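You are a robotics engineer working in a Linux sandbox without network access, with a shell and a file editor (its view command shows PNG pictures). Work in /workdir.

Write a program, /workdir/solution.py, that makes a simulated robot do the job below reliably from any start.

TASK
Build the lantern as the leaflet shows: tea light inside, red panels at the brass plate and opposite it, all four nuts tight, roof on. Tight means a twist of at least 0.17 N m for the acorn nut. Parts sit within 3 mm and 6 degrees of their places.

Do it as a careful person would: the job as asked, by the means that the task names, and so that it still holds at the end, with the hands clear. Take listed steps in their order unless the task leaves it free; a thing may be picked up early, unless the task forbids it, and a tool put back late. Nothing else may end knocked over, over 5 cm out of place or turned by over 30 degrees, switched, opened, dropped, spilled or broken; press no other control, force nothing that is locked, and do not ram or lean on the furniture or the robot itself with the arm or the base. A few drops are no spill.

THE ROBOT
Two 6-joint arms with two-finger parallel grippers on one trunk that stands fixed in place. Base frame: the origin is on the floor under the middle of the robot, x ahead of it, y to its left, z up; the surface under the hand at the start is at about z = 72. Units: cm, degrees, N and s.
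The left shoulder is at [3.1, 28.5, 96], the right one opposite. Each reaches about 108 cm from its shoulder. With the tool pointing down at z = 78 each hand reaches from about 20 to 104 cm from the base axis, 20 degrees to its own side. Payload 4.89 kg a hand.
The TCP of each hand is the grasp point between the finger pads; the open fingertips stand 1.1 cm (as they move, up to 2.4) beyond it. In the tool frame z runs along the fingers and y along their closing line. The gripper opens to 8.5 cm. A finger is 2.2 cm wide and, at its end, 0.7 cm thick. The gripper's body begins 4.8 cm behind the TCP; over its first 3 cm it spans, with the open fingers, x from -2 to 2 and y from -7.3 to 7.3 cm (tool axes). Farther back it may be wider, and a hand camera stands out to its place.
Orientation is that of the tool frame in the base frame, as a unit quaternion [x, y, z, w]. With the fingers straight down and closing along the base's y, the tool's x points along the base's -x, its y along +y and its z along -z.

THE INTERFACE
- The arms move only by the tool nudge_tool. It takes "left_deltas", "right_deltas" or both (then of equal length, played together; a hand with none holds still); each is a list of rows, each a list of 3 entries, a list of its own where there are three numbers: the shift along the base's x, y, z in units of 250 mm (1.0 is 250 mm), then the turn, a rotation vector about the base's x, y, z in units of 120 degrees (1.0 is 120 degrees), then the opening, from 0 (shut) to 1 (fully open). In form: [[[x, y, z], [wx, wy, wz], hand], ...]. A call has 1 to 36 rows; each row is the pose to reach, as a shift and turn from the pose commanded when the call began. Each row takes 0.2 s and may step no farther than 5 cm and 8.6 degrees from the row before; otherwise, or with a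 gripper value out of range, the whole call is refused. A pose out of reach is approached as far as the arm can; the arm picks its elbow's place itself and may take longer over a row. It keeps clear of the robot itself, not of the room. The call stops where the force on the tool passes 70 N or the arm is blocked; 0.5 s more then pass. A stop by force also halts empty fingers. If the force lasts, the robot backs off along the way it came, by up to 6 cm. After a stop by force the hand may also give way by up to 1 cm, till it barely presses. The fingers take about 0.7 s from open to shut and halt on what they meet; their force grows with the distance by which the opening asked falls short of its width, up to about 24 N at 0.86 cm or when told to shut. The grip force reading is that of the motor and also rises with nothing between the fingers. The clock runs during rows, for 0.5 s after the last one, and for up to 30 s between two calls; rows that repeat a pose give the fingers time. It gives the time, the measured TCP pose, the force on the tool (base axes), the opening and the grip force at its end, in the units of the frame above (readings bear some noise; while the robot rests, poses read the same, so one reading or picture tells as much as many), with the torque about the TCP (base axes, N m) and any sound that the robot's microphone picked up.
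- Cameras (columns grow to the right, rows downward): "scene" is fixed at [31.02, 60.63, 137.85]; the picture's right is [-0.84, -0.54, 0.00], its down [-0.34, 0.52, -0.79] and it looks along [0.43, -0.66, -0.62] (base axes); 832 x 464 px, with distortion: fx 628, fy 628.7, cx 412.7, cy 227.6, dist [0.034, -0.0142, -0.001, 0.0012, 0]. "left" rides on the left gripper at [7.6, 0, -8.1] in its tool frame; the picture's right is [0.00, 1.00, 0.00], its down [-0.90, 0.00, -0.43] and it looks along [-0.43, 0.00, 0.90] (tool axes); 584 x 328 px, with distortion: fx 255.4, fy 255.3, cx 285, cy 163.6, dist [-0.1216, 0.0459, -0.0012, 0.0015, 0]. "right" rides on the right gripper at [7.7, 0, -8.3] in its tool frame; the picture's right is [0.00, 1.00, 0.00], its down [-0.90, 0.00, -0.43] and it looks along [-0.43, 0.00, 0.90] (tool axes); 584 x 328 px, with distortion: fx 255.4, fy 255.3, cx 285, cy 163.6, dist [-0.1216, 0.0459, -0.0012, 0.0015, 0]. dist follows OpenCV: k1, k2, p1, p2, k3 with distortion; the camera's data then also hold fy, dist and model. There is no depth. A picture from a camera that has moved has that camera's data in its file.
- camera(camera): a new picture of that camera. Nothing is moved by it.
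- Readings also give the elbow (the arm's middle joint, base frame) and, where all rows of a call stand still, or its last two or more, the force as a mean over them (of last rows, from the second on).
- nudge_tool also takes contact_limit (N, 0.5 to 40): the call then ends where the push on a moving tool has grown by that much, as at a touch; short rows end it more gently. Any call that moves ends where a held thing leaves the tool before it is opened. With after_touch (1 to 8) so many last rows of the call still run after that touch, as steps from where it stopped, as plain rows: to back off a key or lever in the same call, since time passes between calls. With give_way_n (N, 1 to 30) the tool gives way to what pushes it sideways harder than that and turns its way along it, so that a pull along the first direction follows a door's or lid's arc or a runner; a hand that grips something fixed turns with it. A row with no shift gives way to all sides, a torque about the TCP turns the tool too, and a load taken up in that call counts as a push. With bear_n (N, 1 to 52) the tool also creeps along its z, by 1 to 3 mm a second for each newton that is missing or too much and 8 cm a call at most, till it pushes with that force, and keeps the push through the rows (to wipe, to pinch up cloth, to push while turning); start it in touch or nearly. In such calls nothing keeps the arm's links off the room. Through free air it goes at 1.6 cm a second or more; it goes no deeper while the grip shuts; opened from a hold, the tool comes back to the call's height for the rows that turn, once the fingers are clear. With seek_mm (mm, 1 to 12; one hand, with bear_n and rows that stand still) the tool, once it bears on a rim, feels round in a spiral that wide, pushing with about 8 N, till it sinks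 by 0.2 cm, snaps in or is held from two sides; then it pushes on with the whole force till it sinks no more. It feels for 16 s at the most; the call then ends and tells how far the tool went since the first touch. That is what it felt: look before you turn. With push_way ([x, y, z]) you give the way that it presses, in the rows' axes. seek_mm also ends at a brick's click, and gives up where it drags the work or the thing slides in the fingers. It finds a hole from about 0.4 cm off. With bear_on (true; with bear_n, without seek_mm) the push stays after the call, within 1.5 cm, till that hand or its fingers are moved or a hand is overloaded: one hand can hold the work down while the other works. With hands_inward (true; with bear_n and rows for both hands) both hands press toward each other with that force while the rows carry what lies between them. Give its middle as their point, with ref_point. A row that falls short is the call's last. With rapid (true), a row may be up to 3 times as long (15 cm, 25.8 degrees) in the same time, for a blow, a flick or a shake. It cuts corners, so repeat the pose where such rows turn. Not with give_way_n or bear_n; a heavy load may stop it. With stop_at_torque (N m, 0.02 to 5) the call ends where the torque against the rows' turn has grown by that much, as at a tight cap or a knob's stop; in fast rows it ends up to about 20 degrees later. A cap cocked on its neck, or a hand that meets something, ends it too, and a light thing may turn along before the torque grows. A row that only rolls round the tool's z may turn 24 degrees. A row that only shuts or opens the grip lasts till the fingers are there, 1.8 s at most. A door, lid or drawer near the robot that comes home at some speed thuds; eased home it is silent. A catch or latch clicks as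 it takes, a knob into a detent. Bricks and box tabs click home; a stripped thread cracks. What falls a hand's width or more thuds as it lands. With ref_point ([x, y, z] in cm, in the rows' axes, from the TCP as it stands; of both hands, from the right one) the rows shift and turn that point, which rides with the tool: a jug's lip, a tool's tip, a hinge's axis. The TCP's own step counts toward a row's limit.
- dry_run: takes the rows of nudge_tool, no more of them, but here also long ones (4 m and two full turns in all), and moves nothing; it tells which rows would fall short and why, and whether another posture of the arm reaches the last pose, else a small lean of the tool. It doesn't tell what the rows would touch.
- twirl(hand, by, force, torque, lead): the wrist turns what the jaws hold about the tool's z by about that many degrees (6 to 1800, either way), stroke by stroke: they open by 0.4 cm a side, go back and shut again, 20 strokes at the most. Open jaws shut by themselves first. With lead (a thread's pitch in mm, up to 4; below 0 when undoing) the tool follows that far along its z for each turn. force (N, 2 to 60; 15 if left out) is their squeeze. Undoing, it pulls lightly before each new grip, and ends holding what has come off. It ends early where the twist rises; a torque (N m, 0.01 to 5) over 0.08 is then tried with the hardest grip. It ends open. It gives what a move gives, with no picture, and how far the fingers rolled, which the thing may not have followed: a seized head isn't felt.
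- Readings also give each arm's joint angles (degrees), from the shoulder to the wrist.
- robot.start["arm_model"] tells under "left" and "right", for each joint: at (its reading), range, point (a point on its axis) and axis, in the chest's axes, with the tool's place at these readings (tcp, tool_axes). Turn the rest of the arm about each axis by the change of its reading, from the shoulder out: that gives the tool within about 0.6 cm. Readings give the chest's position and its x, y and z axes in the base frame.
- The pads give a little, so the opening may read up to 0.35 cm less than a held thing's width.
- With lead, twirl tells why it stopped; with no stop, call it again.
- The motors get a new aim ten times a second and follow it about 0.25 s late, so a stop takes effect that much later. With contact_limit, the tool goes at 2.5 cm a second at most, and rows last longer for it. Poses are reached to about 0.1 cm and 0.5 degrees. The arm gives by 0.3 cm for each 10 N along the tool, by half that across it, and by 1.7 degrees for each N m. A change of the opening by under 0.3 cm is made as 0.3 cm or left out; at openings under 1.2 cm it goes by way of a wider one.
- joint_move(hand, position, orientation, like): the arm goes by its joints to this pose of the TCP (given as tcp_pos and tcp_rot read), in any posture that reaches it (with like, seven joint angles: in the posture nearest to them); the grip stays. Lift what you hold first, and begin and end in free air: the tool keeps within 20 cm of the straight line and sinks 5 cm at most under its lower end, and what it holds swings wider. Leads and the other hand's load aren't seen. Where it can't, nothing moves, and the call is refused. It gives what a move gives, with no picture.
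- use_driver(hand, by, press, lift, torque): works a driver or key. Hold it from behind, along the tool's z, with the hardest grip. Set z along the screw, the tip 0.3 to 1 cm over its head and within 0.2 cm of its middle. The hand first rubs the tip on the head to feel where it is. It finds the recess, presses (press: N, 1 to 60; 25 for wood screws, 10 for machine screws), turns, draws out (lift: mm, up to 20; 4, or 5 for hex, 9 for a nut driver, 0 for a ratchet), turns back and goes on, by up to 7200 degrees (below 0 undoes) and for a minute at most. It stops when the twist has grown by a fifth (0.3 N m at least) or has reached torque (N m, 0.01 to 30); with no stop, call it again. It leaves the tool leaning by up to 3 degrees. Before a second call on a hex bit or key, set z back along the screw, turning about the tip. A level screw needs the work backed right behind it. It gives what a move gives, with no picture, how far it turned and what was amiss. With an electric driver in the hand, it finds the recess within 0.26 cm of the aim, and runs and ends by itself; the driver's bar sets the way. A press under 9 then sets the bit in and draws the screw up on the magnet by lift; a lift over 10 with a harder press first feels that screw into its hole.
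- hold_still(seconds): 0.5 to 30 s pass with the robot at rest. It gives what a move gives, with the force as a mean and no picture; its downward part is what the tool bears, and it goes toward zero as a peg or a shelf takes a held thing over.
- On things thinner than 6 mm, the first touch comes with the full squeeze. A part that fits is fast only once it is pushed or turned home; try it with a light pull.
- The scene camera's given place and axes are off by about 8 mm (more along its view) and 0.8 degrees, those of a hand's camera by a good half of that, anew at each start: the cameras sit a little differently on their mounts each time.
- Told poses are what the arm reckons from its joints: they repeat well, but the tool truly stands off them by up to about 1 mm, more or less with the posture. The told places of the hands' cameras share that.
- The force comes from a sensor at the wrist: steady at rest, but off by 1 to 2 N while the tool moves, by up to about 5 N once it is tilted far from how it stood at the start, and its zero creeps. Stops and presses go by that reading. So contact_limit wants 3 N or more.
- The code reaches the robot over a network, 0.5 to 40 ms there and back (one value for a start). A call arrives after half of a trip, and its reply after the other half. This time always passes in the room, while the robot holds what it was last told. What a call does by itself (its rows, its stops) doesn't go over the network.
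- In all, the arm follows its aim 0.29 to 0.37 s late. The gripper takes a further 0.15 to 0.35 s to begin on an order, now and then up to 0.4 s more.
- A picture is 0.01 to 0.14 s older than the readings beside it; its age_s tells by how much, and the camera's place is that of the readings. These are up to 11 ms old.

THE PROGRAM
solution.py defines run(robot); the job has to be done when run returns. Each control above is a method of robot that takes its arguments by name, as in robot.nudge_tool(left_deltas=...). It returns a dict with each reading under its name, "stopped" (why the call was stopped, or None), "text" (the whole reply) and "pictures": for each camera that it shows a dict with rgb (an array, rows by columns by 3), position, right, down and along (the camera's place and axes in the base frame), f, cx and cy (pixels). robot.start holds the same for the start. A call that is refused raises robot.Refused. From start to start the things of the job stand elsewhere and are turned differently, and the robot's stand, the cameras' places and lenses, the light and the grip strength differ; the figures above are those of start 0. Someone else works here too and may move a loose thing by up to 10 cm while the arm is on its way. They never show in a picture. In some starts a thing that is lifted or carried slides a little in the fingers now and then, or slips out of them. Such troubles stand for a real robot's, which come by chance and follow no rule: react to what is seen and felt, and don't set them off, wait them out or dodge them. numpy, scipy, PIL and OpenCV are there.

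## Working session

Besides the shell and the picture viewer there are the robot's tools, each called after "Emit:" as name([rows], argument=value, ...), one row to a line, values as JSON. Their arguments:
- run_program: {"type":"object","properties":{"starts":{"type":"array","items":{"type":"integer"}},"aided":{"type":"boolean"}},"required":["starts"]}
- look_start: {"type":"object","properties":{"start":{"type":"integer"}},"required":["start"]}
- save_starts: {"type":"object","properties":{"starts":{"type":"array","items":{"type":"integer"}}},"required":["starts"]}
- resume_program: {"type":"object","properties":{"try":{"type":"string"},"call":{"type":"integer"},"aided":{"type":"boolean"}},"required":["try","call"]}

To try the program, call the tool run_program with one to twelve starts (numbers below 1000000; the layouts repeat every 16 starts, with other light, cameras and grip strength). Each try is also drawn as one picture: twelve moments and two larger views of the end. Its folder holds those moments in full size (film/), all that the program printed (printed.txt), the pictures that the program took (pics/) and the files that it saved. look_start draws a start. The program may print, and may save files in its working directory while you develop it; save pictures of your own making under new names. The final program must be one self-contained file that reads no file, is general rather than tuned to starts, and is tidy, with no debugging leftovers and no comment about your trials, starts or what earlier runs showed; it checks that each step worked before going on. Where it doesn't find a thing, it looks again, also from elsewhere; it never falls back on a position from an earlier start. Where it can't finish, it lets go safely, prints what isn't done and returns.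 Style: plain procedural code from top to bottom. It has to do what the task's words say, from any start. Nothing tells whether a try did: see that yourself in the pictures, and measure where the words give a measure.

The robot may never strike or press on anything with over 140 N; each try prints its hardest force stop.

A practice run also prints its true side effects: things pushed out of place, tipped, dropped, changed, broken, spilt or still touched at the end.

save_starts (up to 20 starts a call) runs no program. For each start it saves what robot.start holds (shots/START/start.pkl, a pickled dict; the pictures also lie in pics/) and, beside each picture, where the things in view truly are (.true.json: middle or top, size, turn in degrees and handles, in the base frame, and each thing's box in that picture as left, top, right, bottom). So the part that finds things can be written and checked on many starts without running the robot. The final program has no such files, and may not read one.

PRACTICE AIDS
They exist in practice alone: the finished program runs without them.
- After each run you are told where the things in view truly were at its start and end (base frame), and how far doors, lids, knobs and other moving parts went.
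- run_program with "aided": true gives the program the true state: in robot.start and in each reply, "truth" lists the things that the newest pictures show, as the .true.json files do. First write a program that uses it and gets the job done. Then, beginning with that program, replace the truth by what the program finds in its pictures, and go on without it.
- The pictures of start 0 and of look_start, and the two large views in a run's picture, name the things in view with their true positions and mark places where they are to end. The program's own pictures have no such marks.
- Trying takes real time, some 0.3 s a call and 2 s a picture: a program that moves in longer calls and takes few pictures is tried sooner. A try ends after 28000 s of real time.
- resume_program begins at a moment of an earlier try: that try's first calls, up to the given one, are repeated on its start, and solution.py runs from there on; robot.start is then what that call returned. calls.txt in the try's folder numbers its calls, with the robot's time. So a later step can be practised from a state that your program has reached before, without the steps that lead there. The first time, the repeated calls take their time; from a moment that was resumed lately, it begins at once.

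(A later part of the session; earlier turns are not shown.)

Emit:
run_program(starts=[12,9,48,1,66,69,78,76,67,70,75,71], aided=true)

```text
start 12: the program ran to its end; ended at 1772 s after 688 calls; force stops 0; side effects: none; picture: runs/024_start12/film.png
truly, at the start (base frame, cm): electric tea light middle [67.5, -8.7, 73.8], turned -55.0 degrees; grooved post middle [79.0, 21.8, 77.7], turned -90.0 degrees; grooved post middle [85.0, 21.8, 77.7], turned -90.0 degrees; grooved post middle [91.0, 21.8, 77.7], turned -90.0 degrees; grooved post middle [97.0, 21.8, 77.7], turned -90.0 degrees; star panel middle [79.0, 33.3, 77.3], turned -90.0 degrees; star panel middle [91.0, 33.3, 77.3], turned -90.0 degrees; tree panel middle [85.0, 33.3, 77.3], turned -90.0 degrees; tree panel middle [97.0, 33.3, 77.3], turned -90.0 degrees; top frame middle [93.0, -20.2, 74.5], turned -90.0 degrees; lantern roof middle [74.9, -21.4, 75.4], turned 51.0 degrees; acorn nut middle [79.0, -5.7, 74.1], turned -90.0 degrees; acorn nut middle [85.0, -5.7, 74.1], turned -90.0 degrees; acorn nut middle [91.0, -5.7, 74.1], turned -90.0 degrees; acorn nut middle [100.2, -8.0, 74.1], turned -4.0 degrees
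truly, at the end (base frame, cm): electric tea light middle [67.5, -8.7, 73.8], turned -55.0 degrees; grooved post middle [90.8, 11.5, 78.9], turned -91.0 degrees; grooved post middle [81.2, 11.6, 78.9], turned -90.0 degrees; grooved post middle [81.2, 1.9, 78.9], turned -91.0 degrees; grooved post middle [90.7, 1.9, 78.9], turned -91.0 degrees; star panel middle [79.1, 33.2, 77.3], turned -90.0 degrees; star panel middle [91.1, 33.2, 77.3], turned -90.0 degrees; tree panel middle [85.1, 33.2, 77.3], turned -90.0 degrees; tree panel middle [97.1, 33.2, 77.3], turned -90.0 degrees; top frame middle [86.1, 6.7, 84.1], turned -91.0 degrees; lantern roof middle [74.9, -21.5, 75.4], turned 51.0 degrees; acorn nut middle [81.2, 2.0, 85.7], turned -144.0 degrees; acorn nut middle [81.2, 11.6, 85.7], turned -159.0 degrees; acorn nut middle [90.8, 1.9, 85.7], turned -97.0 degrees; acorn nut middle [90.8, 11.5, 85.7], turned -43.0 degrees
Setback: the nut has been moved.
The lantern is built.

start 9: the simulator could not run this start; take another

start 48: the program ran to its end; ended at 2109 s after 793 calls; force stops 0; side effects: none; picture: runs/024_start48/film.png
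truly, at the start (base frame, cm): electric tea light middle [67.4, -19.5, 74.7], turned -34.0 degrees; grooved post middle [69.0, 16.8, 77.7], turned -90.0 degrees; grooved post middle [75.0, 16.8, 77.7], turned -90.0 degrees; grooved post middle [81.0, 16.8, 77.7], turned -90.0 degrees; grooved post middle [87.0, 16.8, 77.7], turned -90.0 degrees; star panel middle [69.0, 28.3, 77.3], turned -90.0 degrees; star panel middle [81.0, 28.3, 77.3], turned -90.0 degrees; tree panel middle [75.0, 28.3, 77.3], turned -90.0 degrees; tree panel middle [87.0, 28.3, 77.3], turned -90.0 degrees; top frame middle [83.0, -25.2, 74.5], turned -90.0 degrees; lantern roof middle [52.1, -28.5, 74.5], turned -29.0 degrees; acorn nut middle [60.3, -13.3, 73.2], turned 13.0 degrees; acorn nut middle [78.5, -15.2, 74.1], turned 58.0 degrees; acorn nut middle [82.0, -9.4, 74.1], turned -36.0 degrees; acorn nut middle [94.2, -8.5, 73.1], turned 103.0 degrees; lantern base middle [76.0, 1.8, 79.0], turned -90.0 degrees
truly, at the end (base frame, cm): electric tea light middle [67.4, -19.5, 74.7], turned -34.0 degrees; grooved post middle [80.9, 6.6, 78.9], turned -91.0 degrees; grooved post middle [71.3, 6.7, 78.9], turned -91.0 degrees; grooved post middle [71.1, -2.9, 78.9], turned -91.0 degrees; grooved post middle [80.7, -3.1, 78.9], turned -91.0 degrees; star panel middle [69.0, 28.3, 77.3], turned -90.0 degrees; star panel middle [81.0, 28.3, 77.3], turned -90.0 degrees; tree panel middle [75.0, 28.3, 77.3], turned -90.0 degrees; tree panel middle [87.0, 28.3, 77.3], turned -90.0 degrees; top frame middle [76.1, 1.8, 84.1], turned -91.0 degrees; lantern roof middle [52.1, -28.5, 74.5], turned -29.0 degrees; acorn nut middle [71.3, 6.7, 85.7], turned 87.0 degrees; acorn nut middle [71.2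, -2.9, 85.7], turned 19.0 degrees; acorn nut middle [80.8, -3.0, 85.7], turned -129.0 degrees; acorn nut middle [80.9, 6.6, 85.7], turned 42.0 degrees; white bin middle [70.2, 50.5, 74.0], turned -90.0 degrees
Setback: dev drop.
Setback: dev drop.
The lantern is built.

start 1: the program ran to its end; ended at 1293 s after 538 calls; force stops 0; side effects: none; picture: runs/024_start1/film.png
truly, at the start (base frame, cm): electric tea light middle [60.9, -14.7, 74.7], turned 164.0 degrees; grooved post middle [64.0, 21.8, 77.7], turned -90.0 degrees; grooved post middle [70.0, 21.8, 77.7], turned -90.0 degrees; grooved post middle [76.0, 21.8, 77.7], turned -90.0 degrees; grooved post middle [82.0, 21.8, 77.7], turned -90.0 degrees; star panel middle [64.0, 33.3, 77.3], turned -90.0 degrees; star panel middle [76.0, 33.3, 77.3], turned -90.0 degrees; tree panel middle [70.0, 33.3, 77.3], turned -90.0 degrees; tree panel middle [82.0, 33.3, 77.3], turned -90.0 degrees; top frame middle [78.0, -20.2, 74.5], turned -90.0 degrees; lantern roof middle [57.5, -25.2, 75.1], turned -2.0 degrees; acorn nut middle [60.9, -7.5, 74.1], turned 61.0 degrees; acorn nut middle [71.8, -5.4, 74.1], turned 46.0 degrees; acorn nut middle [76.0, -5.7, 74.1], turned -90.0 degrees; acorn nut middle [82.0, -5.7, 74.1], turned -90.0 degrees; napkin middle [65.4, 55.5, 73.9], its own corners [[57.6, 64.6, 72.5], [58.2, 48.2, 72.5], [72.9, 47.0, 73.6], [72.2, 61.5, 72.5]], 35% lying open
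truly, at the end (base frame, cm): electric tea light middle [60.9, -14.7, 74.7], turned 164.0 degrees; grooved post middle [75.8, 11.6, 78.9], turned -90.0 degrees; grooved post middle [66.2, 11.7, 78.9], turned -91.0 degrees; grooved post middle [66.1, 2.0, 78.9], turned -90.0 degrees; grooved post middle [75.8, 2.0, 78.9], turned -89.0 degrees; star panel middle [66.2, 6.8, 79.1], turned 89.0 degrees; star panel middle [75.8, 6.8, 79.1], turned -90.0 degrees; tree panel middle [70.9, 11.6, 79.1], turned 0.0 degrees; tree panel middle [70.9, 2.0, 79.1], turned 180.0 degrees; top frame middle [78.0, -20.2, 74.5], turned -90.0 degrees; lantern roof middle [57.4, -25.2, 75.1], turned -1.0 degrees; acorn nut middle [60.9, -7.5, 74.1], turned 61.0 degrees; acorn nut middle [71.8, -5.4, 74.1], turned 46.0 degrees; acorn nut middle [76.0, -5.7, 74.1], turned -90.0 degrees; acorn nut middle [82.0, -5.7, 74.1], turned -90.0 degrees; napkin middle [65.4, 55.5, 73.9], its own corners [[57.6, 64.6, 72.5], [58.2, 48.2, 72.5], [72.9, 47.0, 73.6], [72.2, 61.5, 72.5]], 35% lying open
Setback: dev drop.
Setback: dev drop.
Setback: dev drop.
Setback: dev drop.
The lantern is built.

start 66: the program ran to its end; ended at 2320 s after 895 calls; force stops 0; side effects: none; picture: runs/024_start66/film.png
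truly, at the start (base frame, cm): electric tea light middle [64.5, -27.7, 74.7], turned -90.0 degrees; grooved post middle [64.0, 6.8, 77.7], turned -90.0 degrees; grooved post middle [70.0, 6.8, 77.7], turned -90.0 degrees; grooved post middle [76.0, 6.8, 77.7], turned -90.0 degrees; grooved post middle [82.0, 6.8, 77.7], turned -90.0 degrees; star panel middle [64.0, 18.3, 77.3], turned -90.0 degrees; star panel middle [76.0, 18.3, 77.3], turned -90.0 degrees; tree panel middle [70.0, 18.3, 77.3], turned -90.0 degrees; tree panel middle [82.0, 18.3, 77.3], turned -90.0 degrees; top frame middle [78.0, -35.2, 74.5], turned -90.0 degrees; lantern roof middle [63.0, -36.1, 75.4], turned -143.0 degrees; acorn nut middle [59.3, -21.8, 74.1], turned 135.0 degrees; acorn nut middle [73.2, -26.2, 74.1], turned 3.0 degrees; acorn nut middle [75.5, -18.3, 74.1], turned 158.0 degrees; acorn nut middle [80.8, -19.1, 74.1], turned -155.0 degrees; lantern base middle [71.0, -8.2, 79.0], turned -90.0 degrees
truly, at the end (base frame, cm): electric tea light middle [64.5, -27.7, 74.7], turned -90.0 degrees; grooved post middle [75.8, -3.4, 78.9], turned -88.0 degrees; grooved post middle [66.2, -3.4, 78.9], turned -90.0 degrees; grooved post middle [66.2, -13.0, 78.9], turned -91.0 degrees; grooved post middle [75.8, -12.9, 78.9], turned -90.0 degrees; star panel middle [75.8, -8.2, 79.1], turned -90.0 degrees; star panel middle [66.2, -8.2, 79.1], turned 90.0 degrees; tree panel middle [70.9, -13.0, 79.1], turned -180.0 degrees; tree panel middle [71.0, -3.4, 79.1], turned 0.0 degrees; top frame middle [78.0, -35.2, 74.5], turned -90.0 degrees; lantern roof middle [63.0, -36.1, 75.4], turned -143.0 degrees; acorn nut middle [59.3, -21.8, 74.1], turned 135.0 degrees; acorn nut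 middle [73.2, -26.2, 74.1], turned 3.0 degrees; acorn nut middle [75.5, -18.3, 74.1], turned 158.0 degrees; acorn nut middle [80.8, -19.1, 74.1], turned -155.0 degrees; napkin middle [65.4, 40.5, 73.9], its own corners [[57.6, 49.6, 72.5], [58.2, 33.2, 72.5], [72.8, 32.0, 73.6], [72.2, 46.5, 72.5]], 35% lying open
Setback: dev drop.
Setback: dev drop.
Setback: the hand did not get there.
Setback: the hand did not get there.
Setback: the hand did not get there.
Setback: the hand did not get there.
Setback: the hand did not get there.
Setback: the hand did not get there.
Setback: the hand did not get there.
Setback: the hand did not get there.
Setback: dev drop.
Setback: dev drop.
Setback: dev drop.
Setback: dev drop.
Setback: dev drop.
The lantern is built.

start 69: the program ran to its end; ended at 2859 s after 1063 calls; force stops 0; side effects: none; picture: runs/024_start69/film.png
truly, at the start (base frame, cm): electric tea light middle [62.3, -9.1, 73.8], turned -3.0 degrees; grooved post middle [74.0, 21.8, 77.7], turned -90.0 degrees; grooved post middle [80.0, 21.8, 77.7], turned -90.0 degrees; grooved post middle [86.0, 21.8, 77.7], turned -90.0 degrees; grooved post middle [92.0, 21.8, 77.7], turned -90.0 degrees; star panel middle [74.0, 33.3, 77.3], turned -90.0 degrees; star panel middle [86.0, 33.3, 77.3], turned -90.0 degrees; tree panel middle [80.0, 33.3, 77.3], turned -90.0 degrees; tree panel middle [92.0, 33.3, 77.3], turned -90.0 degrees; top frame middle [88.0, -20.2, 74.5], turned -90.0 degrees; lantern roof middle [68.0, -27.4, 75.2], turned 65.0 degrees; acorn nut middle [75.5, -6.1, 74.1], turned -69.0 degrees; acorn nut middle [80.7, -4.2, 74.1], turned 71.0 degrees; acorn nut middle [86.0, -5.7, 74.1], turned -90.0 degrees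; acorn nut middle [91.0, -5.2, 74.1], turned 5.0 degrees; napkin middle [75.4, 55.5, 73.9], its own corners [[67.6, 64.6, 72.5], [68.2, 48.2, 72.5], [82.9, 47.0, 73.6], [82.2, 61.5, 72.5]], 35% lying open
truly, at the end (base frame, cm): electric tea light middle [62.3, -9.1, 73.8], turned -3.0 degrees; grooved post middle [85.8, 11.6, 78.9], turned -90.0 degrees; grooved post middle [76.2, 11.5, 78.9], turned -90.0 degrees; grooved post middle [76.2, 1.9, 78.9], turned -90.0 degrees; grooved post middle [85.8, 1.9, 78.9], turned -90.0 degrees; star panel middle [85.7, 6.7, 79.1], turned 90.0 degrees; star panel middle [76.2, 6.6, 79.1], turned 90.0 degrees; tree panel middle [81.6, 21.7, 74.3], turned 176.0 degrees; tree panel middle [81.0, 11.6, 79.1], turned 0.0 degrees; top frame middle [88.0, -20.2, 74.5], turned -90.0 degrees; lantern roof middle [67.9, -27.4, 75.2], turned 65.0 degrees; acorn nut middle [75.5, -6.1, 74.1], turned -69.0 degrees; acorn nut middle [80.7, -4.2, 74.1], turned 71.0 degrees; acorn nut middle [86.0, -5.7, 74.1], turned -90.0 degrees; acorn nut middle [91.0, -5.2, 74.1], turned 5.0 degrees; napkin middle [75.4, 55.5, 73.9], its own corners [[67.6, 64.6, 72.5], [68.2, 48.2, 72.5], [82.9, 47.0, 73.6], [82.2, 61.5, 72.5]], 35% lying open
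Setback: dev drop.
Setback: dev drop.
Setback: stopped in row 20 (left hand): the held thing left the tool; the commanded pose is now the measured one.
Setback: dev drop.
Setback: stopped in row 5 (right hand): the held thing left the tool; the commanded pose is now the measured one.
Setback: dev drop.
Setback: the green panel had to be nudged into the open.
Setback: dev drop.
Setback: the green panel had to be nudged into the open.
Setback: the green panel had to be nudged into the open.
Setback: the green panel had to be nudged into the open.
Setback: the green panel had to be nudged into the open.
Setback: the green panel had to be nudged into the open.
Setback: the green panel had to be nudged into the open.
Setback: the green panel had to be nudged into the open.
Setback: the green panel had to be nudged into the open.
Setback: the green panel had to be nudged into the open.
Setback: the green panel had to be nudged into the open.
Setback: the green panel had to be nudged into the open.
Setback: the green panel had to be nudged into the open.
Stopped: the green panel had to be nudged into the open. Not in place: green panel.

start 78: the program ran to its end; ended at 1902 s after 691 calls; force stops 0; side effects: none; picture: runs/024_start78/film.png
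truly, at the start (base frame, cm): electric tea light middle [75.1, -14.9, 74.7], turned 167.0 degrees; grooved post middle [74.0, 21.8, 77.7], turned -90.0 degrees; grooved post middle [80.0, 21.8, 77.7], turned -90.0 degrees; grooved post middle [86.0, 21.8, 77.7], turned -90.0 degrees; grooved post middle [92.0, 21.8, 77.7], turned -90.0 degrees; star panel middle [74.0, 33.3, 77.3], turned -90.0 degrees; star panel middle [86.0, 33.3, 77.3], turned -90.0 degrees; tree panel middle [80.0, 33.3, 77.3], turned -90.0 degrees; tree panel middle [92.0, 33.3, 77.3], turned -90.0 degrees; top frame middle [88.0, -20.2, 74.5], turned -90.0 degrees; lantern roof middle [74.5, -22.7, 75.4], turned -90.0 degrees; acorn nut middle [75.7, -7.2, 74.1], turned -44.0 degrees; acorn nut middle [80.0, -5.7, 74.1], turned -90.0 degrees; acorn nut middle [86.0, -5.7, 74.1], turned -90.0 degrees; acorn nut middle [90.5, -3.4, 74.1], turned -5.0 degrees; lantern base middle [81.0, 6.8, 79.0], turned -90.0 degrees
truly, at the end (base frame, cm): electric tea light middle [75.1, -14.9, 74.7], turned 167.0 degrees; grooved post middle [85.8, 11.6, 78.9], turned -90.0 degrees; grooved post middle [76.2, 11.5, 78.9], turned -90.0 degrees; grooved post middle [76.2, 2.0, 78.9], turned -90.0 degrees; grooved post middle [85.8, 2.0, 78.9], turned -90.0 degrees; star panel middle [78.4, 24.6, 74.0], turned -81.0 degrees; star panel middle [76.2, 6.7, 79.1], turned -90.0 degrees; tree panel middle [80.0, 33.5, 77.3], turned -91.0 degrees; tree panel middle [92.0, 33.3, 77.3], turned -90.0 degrees; top frame middle [88.0, -20.2, 74.5], turned -90.0 degrees; lantern roof middle [74.5, -22.7, 75.4], turned -90.0 degrees; acorn nut middle [75.7, -7.2, 74.1], turned -44.0 degrees; acorn nut middle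 [80.0, -5.7, 74.1], turned -90.0 degrees; acorn nut middle [86.0, -5.7, 74.1], turned -90.0 degrees; acorn nut middle [90.5, -3.4, 74.1], turned -5.0 degrees; napkin middle [75.4, 55.5, 73.9], its own corners [[67.6, 64.6, 72.5], [68.2, 48.2, 72.5], [82.9, 47.0, 73.6], [82.2, 61.5, 72.5]], 35% lying open
Setback: dev drop.
Setback: dev drop.
Setback: the red panel had to be nudged into the open.
Setback: the red panel had to be nudged into the open.
Setback: the red panel had to be nudged into the open.
Setback: the red panel had to be nudged into the open.
Setback: the red panel had to be nudged into the open.
Setback: the red panel had to be nudged into the open.
Setback: the red panel had to be nudged into the open.
Setback: the red panel had to be nudged into the open.
Setback: the red panel had to be nudged into the open.
Setback: the red panel had to be nudged into the open.
Setback: the red panel had to be nudged into the open.
Setback: the red panel had to be nudged into the open.
Stopped: the red panel had to be nudged into the open. Not in place: red panel, green panel.

start 76: the program ran to its end; ended at 1622 s after 663 calls; force stops 0; side effects: none; picture: runs/024_start76/film.png
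truly, at the start (base frame, cm): electric tea light middle [67.5, -8.7, 73.8], turned -55.0 degrees; grooved post middle [79.0, 21.8, 77.7], turned -90.0 degrees; grooved post middle [85.0, 21.8, 77.7], turned -90.0 degrees; grooved post middle [91.0, 21.8, 77.7], turned -90.0 degrees; grooved post middle [97.0, 21.8, 77.7], turned -90.0 degrees; star panel middle [79.0, 33.3, 77.3], turned -90.0 degrees; star panel middle [91.0, 33.3, 77.3], turned -90.0 degrees; tree panel middle [85.0, 33.3, 77.3], turned -90.0 degrees; tree panel middle [97.0, 33.3, 77.3], turned -90.0 degrees; top frame middle [93.0, -20.2, 74.5], turned -90.0 degrees; lantern roof middle [74.9, -21.4, 75.4], turned 51.0 degrees; acorn nut middle [79.0, -5.7, 74.1], turned -90.0 degrees; acorn nut middle [85.0, -5.7, 74.1], turned -90.0 degrees; acorn nut middle [91.0, -5.7, 74.1], turned -90.0 degrees; acorn nut middle [100.2, -8.0, 74.1], turned -4.0 degrees; lantern base middle [86.0, 6.8, 79.0], turned -90.0 degrees
truly, at the end (base frame, cm): electric tea light middle [67.5, -8.7, 73.8], turned -55.0 degrees; grooved post middle [90.8, 11.5, 78.9], turned -90.0 degrees; grooved post middle [81.2, 11.6, 78.9], turned -90.0 degrees; grooved post middle [81.1, 2.0, 78.9], turned -91.0 degrees; grooved post middle [90.7, 1.9, 78.9], turned -91.0 degrees; star panel middle [81.1, 6.9, 79.1], turned 89.0 degrees; star panel middle [90.8, 6.8, 79.1], turned 90.0 degrees; tree panel middle [85.9, 1.9, 79.1], turned 0.0 degrees; tree panel middle [86.0, 11.6, 79.1], turned 180.0 degrees; top frame middle [93.0, -20.2, 74.5], turned -90.0 degrees; lantern roof middle [74.9, -21.4, 75.4], turned 51.0 degrees; acorn nut middle [79.0, -5.7, 74.1], turned -90.0 degrees; acorn nut middle [85.0, -5.7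, 74.1], turned -90.0 degrees; acorn nut middle [91.0, -5.7, 74.1], turned -90.0 degrees; acorn nut middle [100.2, -8.0, 74.1], turned -4.0 degrees
Setback: dev drop.
Setback: dev drop.
Setback: dev drop.
Setback: dev drop.
Setback: dev drop.
The lantern is built.

start 67: the simulator could not run this start; take another

start 70: the program ran to its end; ended at 966 s after 368 calls; force stops 0; side effects: none; picture: runs/024_start70/film.png
truly, at the start (base frame, cm): electric tea light middle [58.2, -17.8, 73.8], turned 108.0 degrees; grooved post middle [69.0, 16.8, 77.7], turned -90.0 degrees; grooved post middle [75.0, 16.8, 77.7], turned -90.0 degrees; grooved post middle [81.0, 16.8, 77.7], turned -90.0 degrees; grooved post middle [87.0, 16.8, 77.7], turned -90.0 degrees; star panel middle [69.0, 28.3, 77.3], turned -90.0 degrees; star panel middle [81.0, 28.3, 77.3], turned -90.0 degrees; tree panel middle [75.0, 28.3, 77.3], turned -90.0 degrees; tree panel middle [87.0, 28.3, 77.3], turned -90.0 degrees; top frame middle [83.0, -25.2, 74.5], turned -90.0 degrees; lantern roof middle [64.6, -29.6, 75.4], turned -154.0 degrees; acorn nut middle [65.0, -11.8, 74.1], turned 97.0 degrees; acorn nut middle [75.0, -10.7, 74.1], turned -90.0 degrees; acorn nut middle [80.0, -12.1, 74.1], turned 95.0 degrees; acorn nut middle [89.9, -12.4, 74.1], turned -176.0 degrees; lantern base middle [76.0, 1.8, 79.0], turned -90.0 degrees
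truly, at the end (base frame, cm): electric tea light middle [76.0, 1.7, 75.9], turned 23.0 degrees; grooved post middle [69.0, 16.8, 77.7], turned -90.0 degrees; grooved post middle [75.0, 16.8, 77.7], turned -90.0 degrees; grooved post middle [81.0, 16.8, 77.7], turned -90.0 degrees; grooved post middle [87.0, 16.8, 77.7], turned -90.0 degrees; star panel middle [69.0, 28.3, 77.3], turned -90.0 degrees; star panel middle [81.0, 28.3, 77.3], turned -90.0 degrees; tree panel middle [75.0, 28.3, 77.3], turned -90.0 degrees; tree panel middle [87.0, 28.3, 77.3], turned -90.0 degrees; top frame middle [83.0, -25.2, 74.5], turned -90.0 degrees; lantern roof middle [64.6, -29.6, 75.4], turned -154.0 degrees; acorn nut middle [65.0, -11.8, 74.1], turned 97.0 degrees; acorn nut middle [75.0, -10.7, 74.1], turned -90.0 degrees; acorn nut middle [80.0, -12.1, 74.1], turned 95.0 degrees; acorn nut middle [89.9, -12.4, 74.1], turned -176.0 degrees; napkin middle [70.4, 50.5, 73.9], its own corners [[62.6, 59.6, 72.5], [63.2, 43.2, 72.5], [77.9, 42.0, 73.6], [77.2, 56.5, 72.5]], 35% lying open
Setback: dev drop.
Setback: dev drop.
Setback: the tea light is not where it was.
Setback: the tea light is not where it was.
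Setback: the tea light is not where it was.
Setback: the tea light is not where it was.
Setback: the tea light is not where it was.
Setback: dev drop.
The lantern is built.

start 75: the simulator could not run this start; take another

start 71: the simulator could not run this start; take another
```

```bash
cd /workdir; ls; cat mc2.txt | tail -30; wc -l src/*.py
```

```text
an9.py
build.sh
cal.pkl
colours.pkl
d1.py
dev.py
ds.py
e1.py
e10.py
e11.py
e12.py
e2.py
e3.py
e4.py
e5.py
e6.py
e7.py
e8.py
e9.py
ed.py
extra.py
lg.sh
mc1.txt
mc2.txt
mk.py
mk.sh
mont.py
pics
runs
s1.py
s2.py
s3.py
shots
solution.py
src
src_022
start0
t1.py
t10.py
t11.py
t11b.py
t12.py
t13.py
t14.py
t15.py
t16.py
t17.py
t18.py
t19.py
t2.py
t20.py
t21.py
t22.py
t3.py
t4.py
t5.py
t6.py
t7.py
t8.py
t9.py
tab.py
v
vis0.py
xlib.py
OK 370 nut #11 L7 B(71, -8.2) at [  1.3 -10.    1.2] t0 z-axis [0. 0.]: r8 4s
OK 371 post #2 L0 B(86, 6.8) at [-3.4 12.   1. ] t90 z-axis [ 0.9 -0.4]: l19 0s
OK 372 post #1 L0 B(71, 1.8) at [7.9 6.6 1. ] t90 z-axis [ 0.6 -0.8]: r26 l19 10s
OK 373 red panel #5 L4 B(76, 1.8) at [ 1.8 10.4  2. ] t90 z-axis [-0.1  1. ]: l24H r9 3s
OK 374 roof #14 L0 B(71, 1.8) at [-12.4 -14.5   1.2] t0 z-axis [0. 0.]: r6 0s
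OK 375 green panel #8 L13 B(76, 6.8) at [ 1.5 11.2  2. ] t90 z-axis [0.7 0.7]: l24H r8 3s
OK 376 tea light #0 L12 B(76, -8.2) at [-7.5 -8.   2.4] t150 z-axis [-0.3  0.4]: r12 r10 r6 12s
OK 377 post #1 L0 B(76, 6.8) at [3.6 8.5 2.8] t90 z-axis [ 0.7 -0.7]: l13 r22 4s
OK 378 green panel #8 L4 B(76, 1.8) at [ 2.4  0.7 11.8] t90 z-axis [-0.9  0.5]: l25H r7 2s
OK 379 green panel #8 L0 B(76, -8.2) at [14.8  7.7  2. ] t90 z-axis [-0.9 -0.4]: r30H l11 1s
OK 380 nut #11 L0 B(71, 1.8) at [ 5.5 -6.  13. ] t45 z-axis [-0.5  0.5]: r11 l6 9s
OK 381 post #1 L4 B(81, 6.8) at [8.1 3.6 2.8] t90 z-axis [1.  0.1]: l12 l17 3s
OK 382 green panel #8 L4 B(76, -8.2) at [ 1.1 11.7  2. ] t90 z-axis [-0.3  1. ]: l24H r6 3s
OK 383 nut #10 L12 B(86, 6.8) at [ 4.   6.1 13. ] t45 z-axis [0.3 0.6]: l9 l4 5s
OK 384 nut #13 L7 B(76, 1.8) at [  7.6 -15.3   1.2] t90 z-axis [-0.7 -0.8]: r17 r6 r5 19s
OK 385 red panel #6 L13 B(71, 1.8) at [ 5.7 12.1  2. ] t90 z-axis [ 0.8 -0.6]: l23H r9 2s
OK 386 nut #13 L4 B(71, -8.2) at [ 11.6 -11.5   1.2] t90 z-axis [-0.7  0.7]: r14 r7 r4 56s
OK 387 red panel #5 L7 B(76, 1.8) at [-10.9   4.1   2. ] t90 z-axis [-0.1  1. ]: l32H r9 4s
OK 388 post #2 L8 B(81, 11.8) at [ 8.8 14.4  1. ] t90 z-axis [-0.3  1. ]: l14 l16 5s
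OK 389 nut #10 L12 B(71, 6.8) at [ -5.3 -10.7   1.4] t45 z-axis [ 0.7 -0.3]: r14 l5 11s
OK 390 post #1 L7 B(76, 1.8) at [-3.3 -0.5  2.8] t90 z-axis [ 0. -1.]: drag10 l14 9s
OK 391 green panel #7 L7 B(76, -8.2) at [ 2.4 12.5  2. ] t90 z-axis [ 0.8 -0.6]: l24H r7 2s
OK 392 red panel #5 L7 B(76, 1.8) at [-9.3  9.9  0.2] t90 z-axis [-0.8 -0.6]: l32H r13 2s
OK 393 roof #14 L7 B(81, 11.8) at [-14.5 -21.    1.2] t0 z-axis [0. 0.]: l6 0s
OK 394 red panel #5 L0 B(71, 6.8) at [-13.8  21.3   0.2] t90 z-axis [1.  0.2]: l23H r10 2s
OK 395 post #1 L8 B(76, 6.8) at [-8.9 10.6  2.8] t90 z-axis [ 0.5 -0.9]: l24 1s
OK 396 post #1 L12 B(86, 6.8) at [-4.  -2.7  2.8] t90 z-axis [ 0.5 -0.9]: l13 l17 7s
OK 397 tea light #0 L13 B(71, 1.8) at [ -6.  -20.3   0.9] t0 z-axis [0. 0.]: r7 2s
OK 398 nut #12 L0 B(76, 1.8) at [ 10.1 -13.2   1.2] t90 z-axis [-0.3 -0.9]: r17 r6 r5 15s
OK 399 post #3 L4 B(76, 1.8) at [-1.3  5.8  2.8] t90 z-axis [ 0.7 -0.7]: l23 1s
  107 src/a_head.py
  123 src/b_robot.py
  134 src/c_parts.py
   64 src/d_camera.py
   85 src/e_fit.py
  136 src/f_search.py
  285 src/g_plan.py
  160 src/h_look.py
  385 src/i_job.py
   98 src/z_dev.py
 1577 total
```

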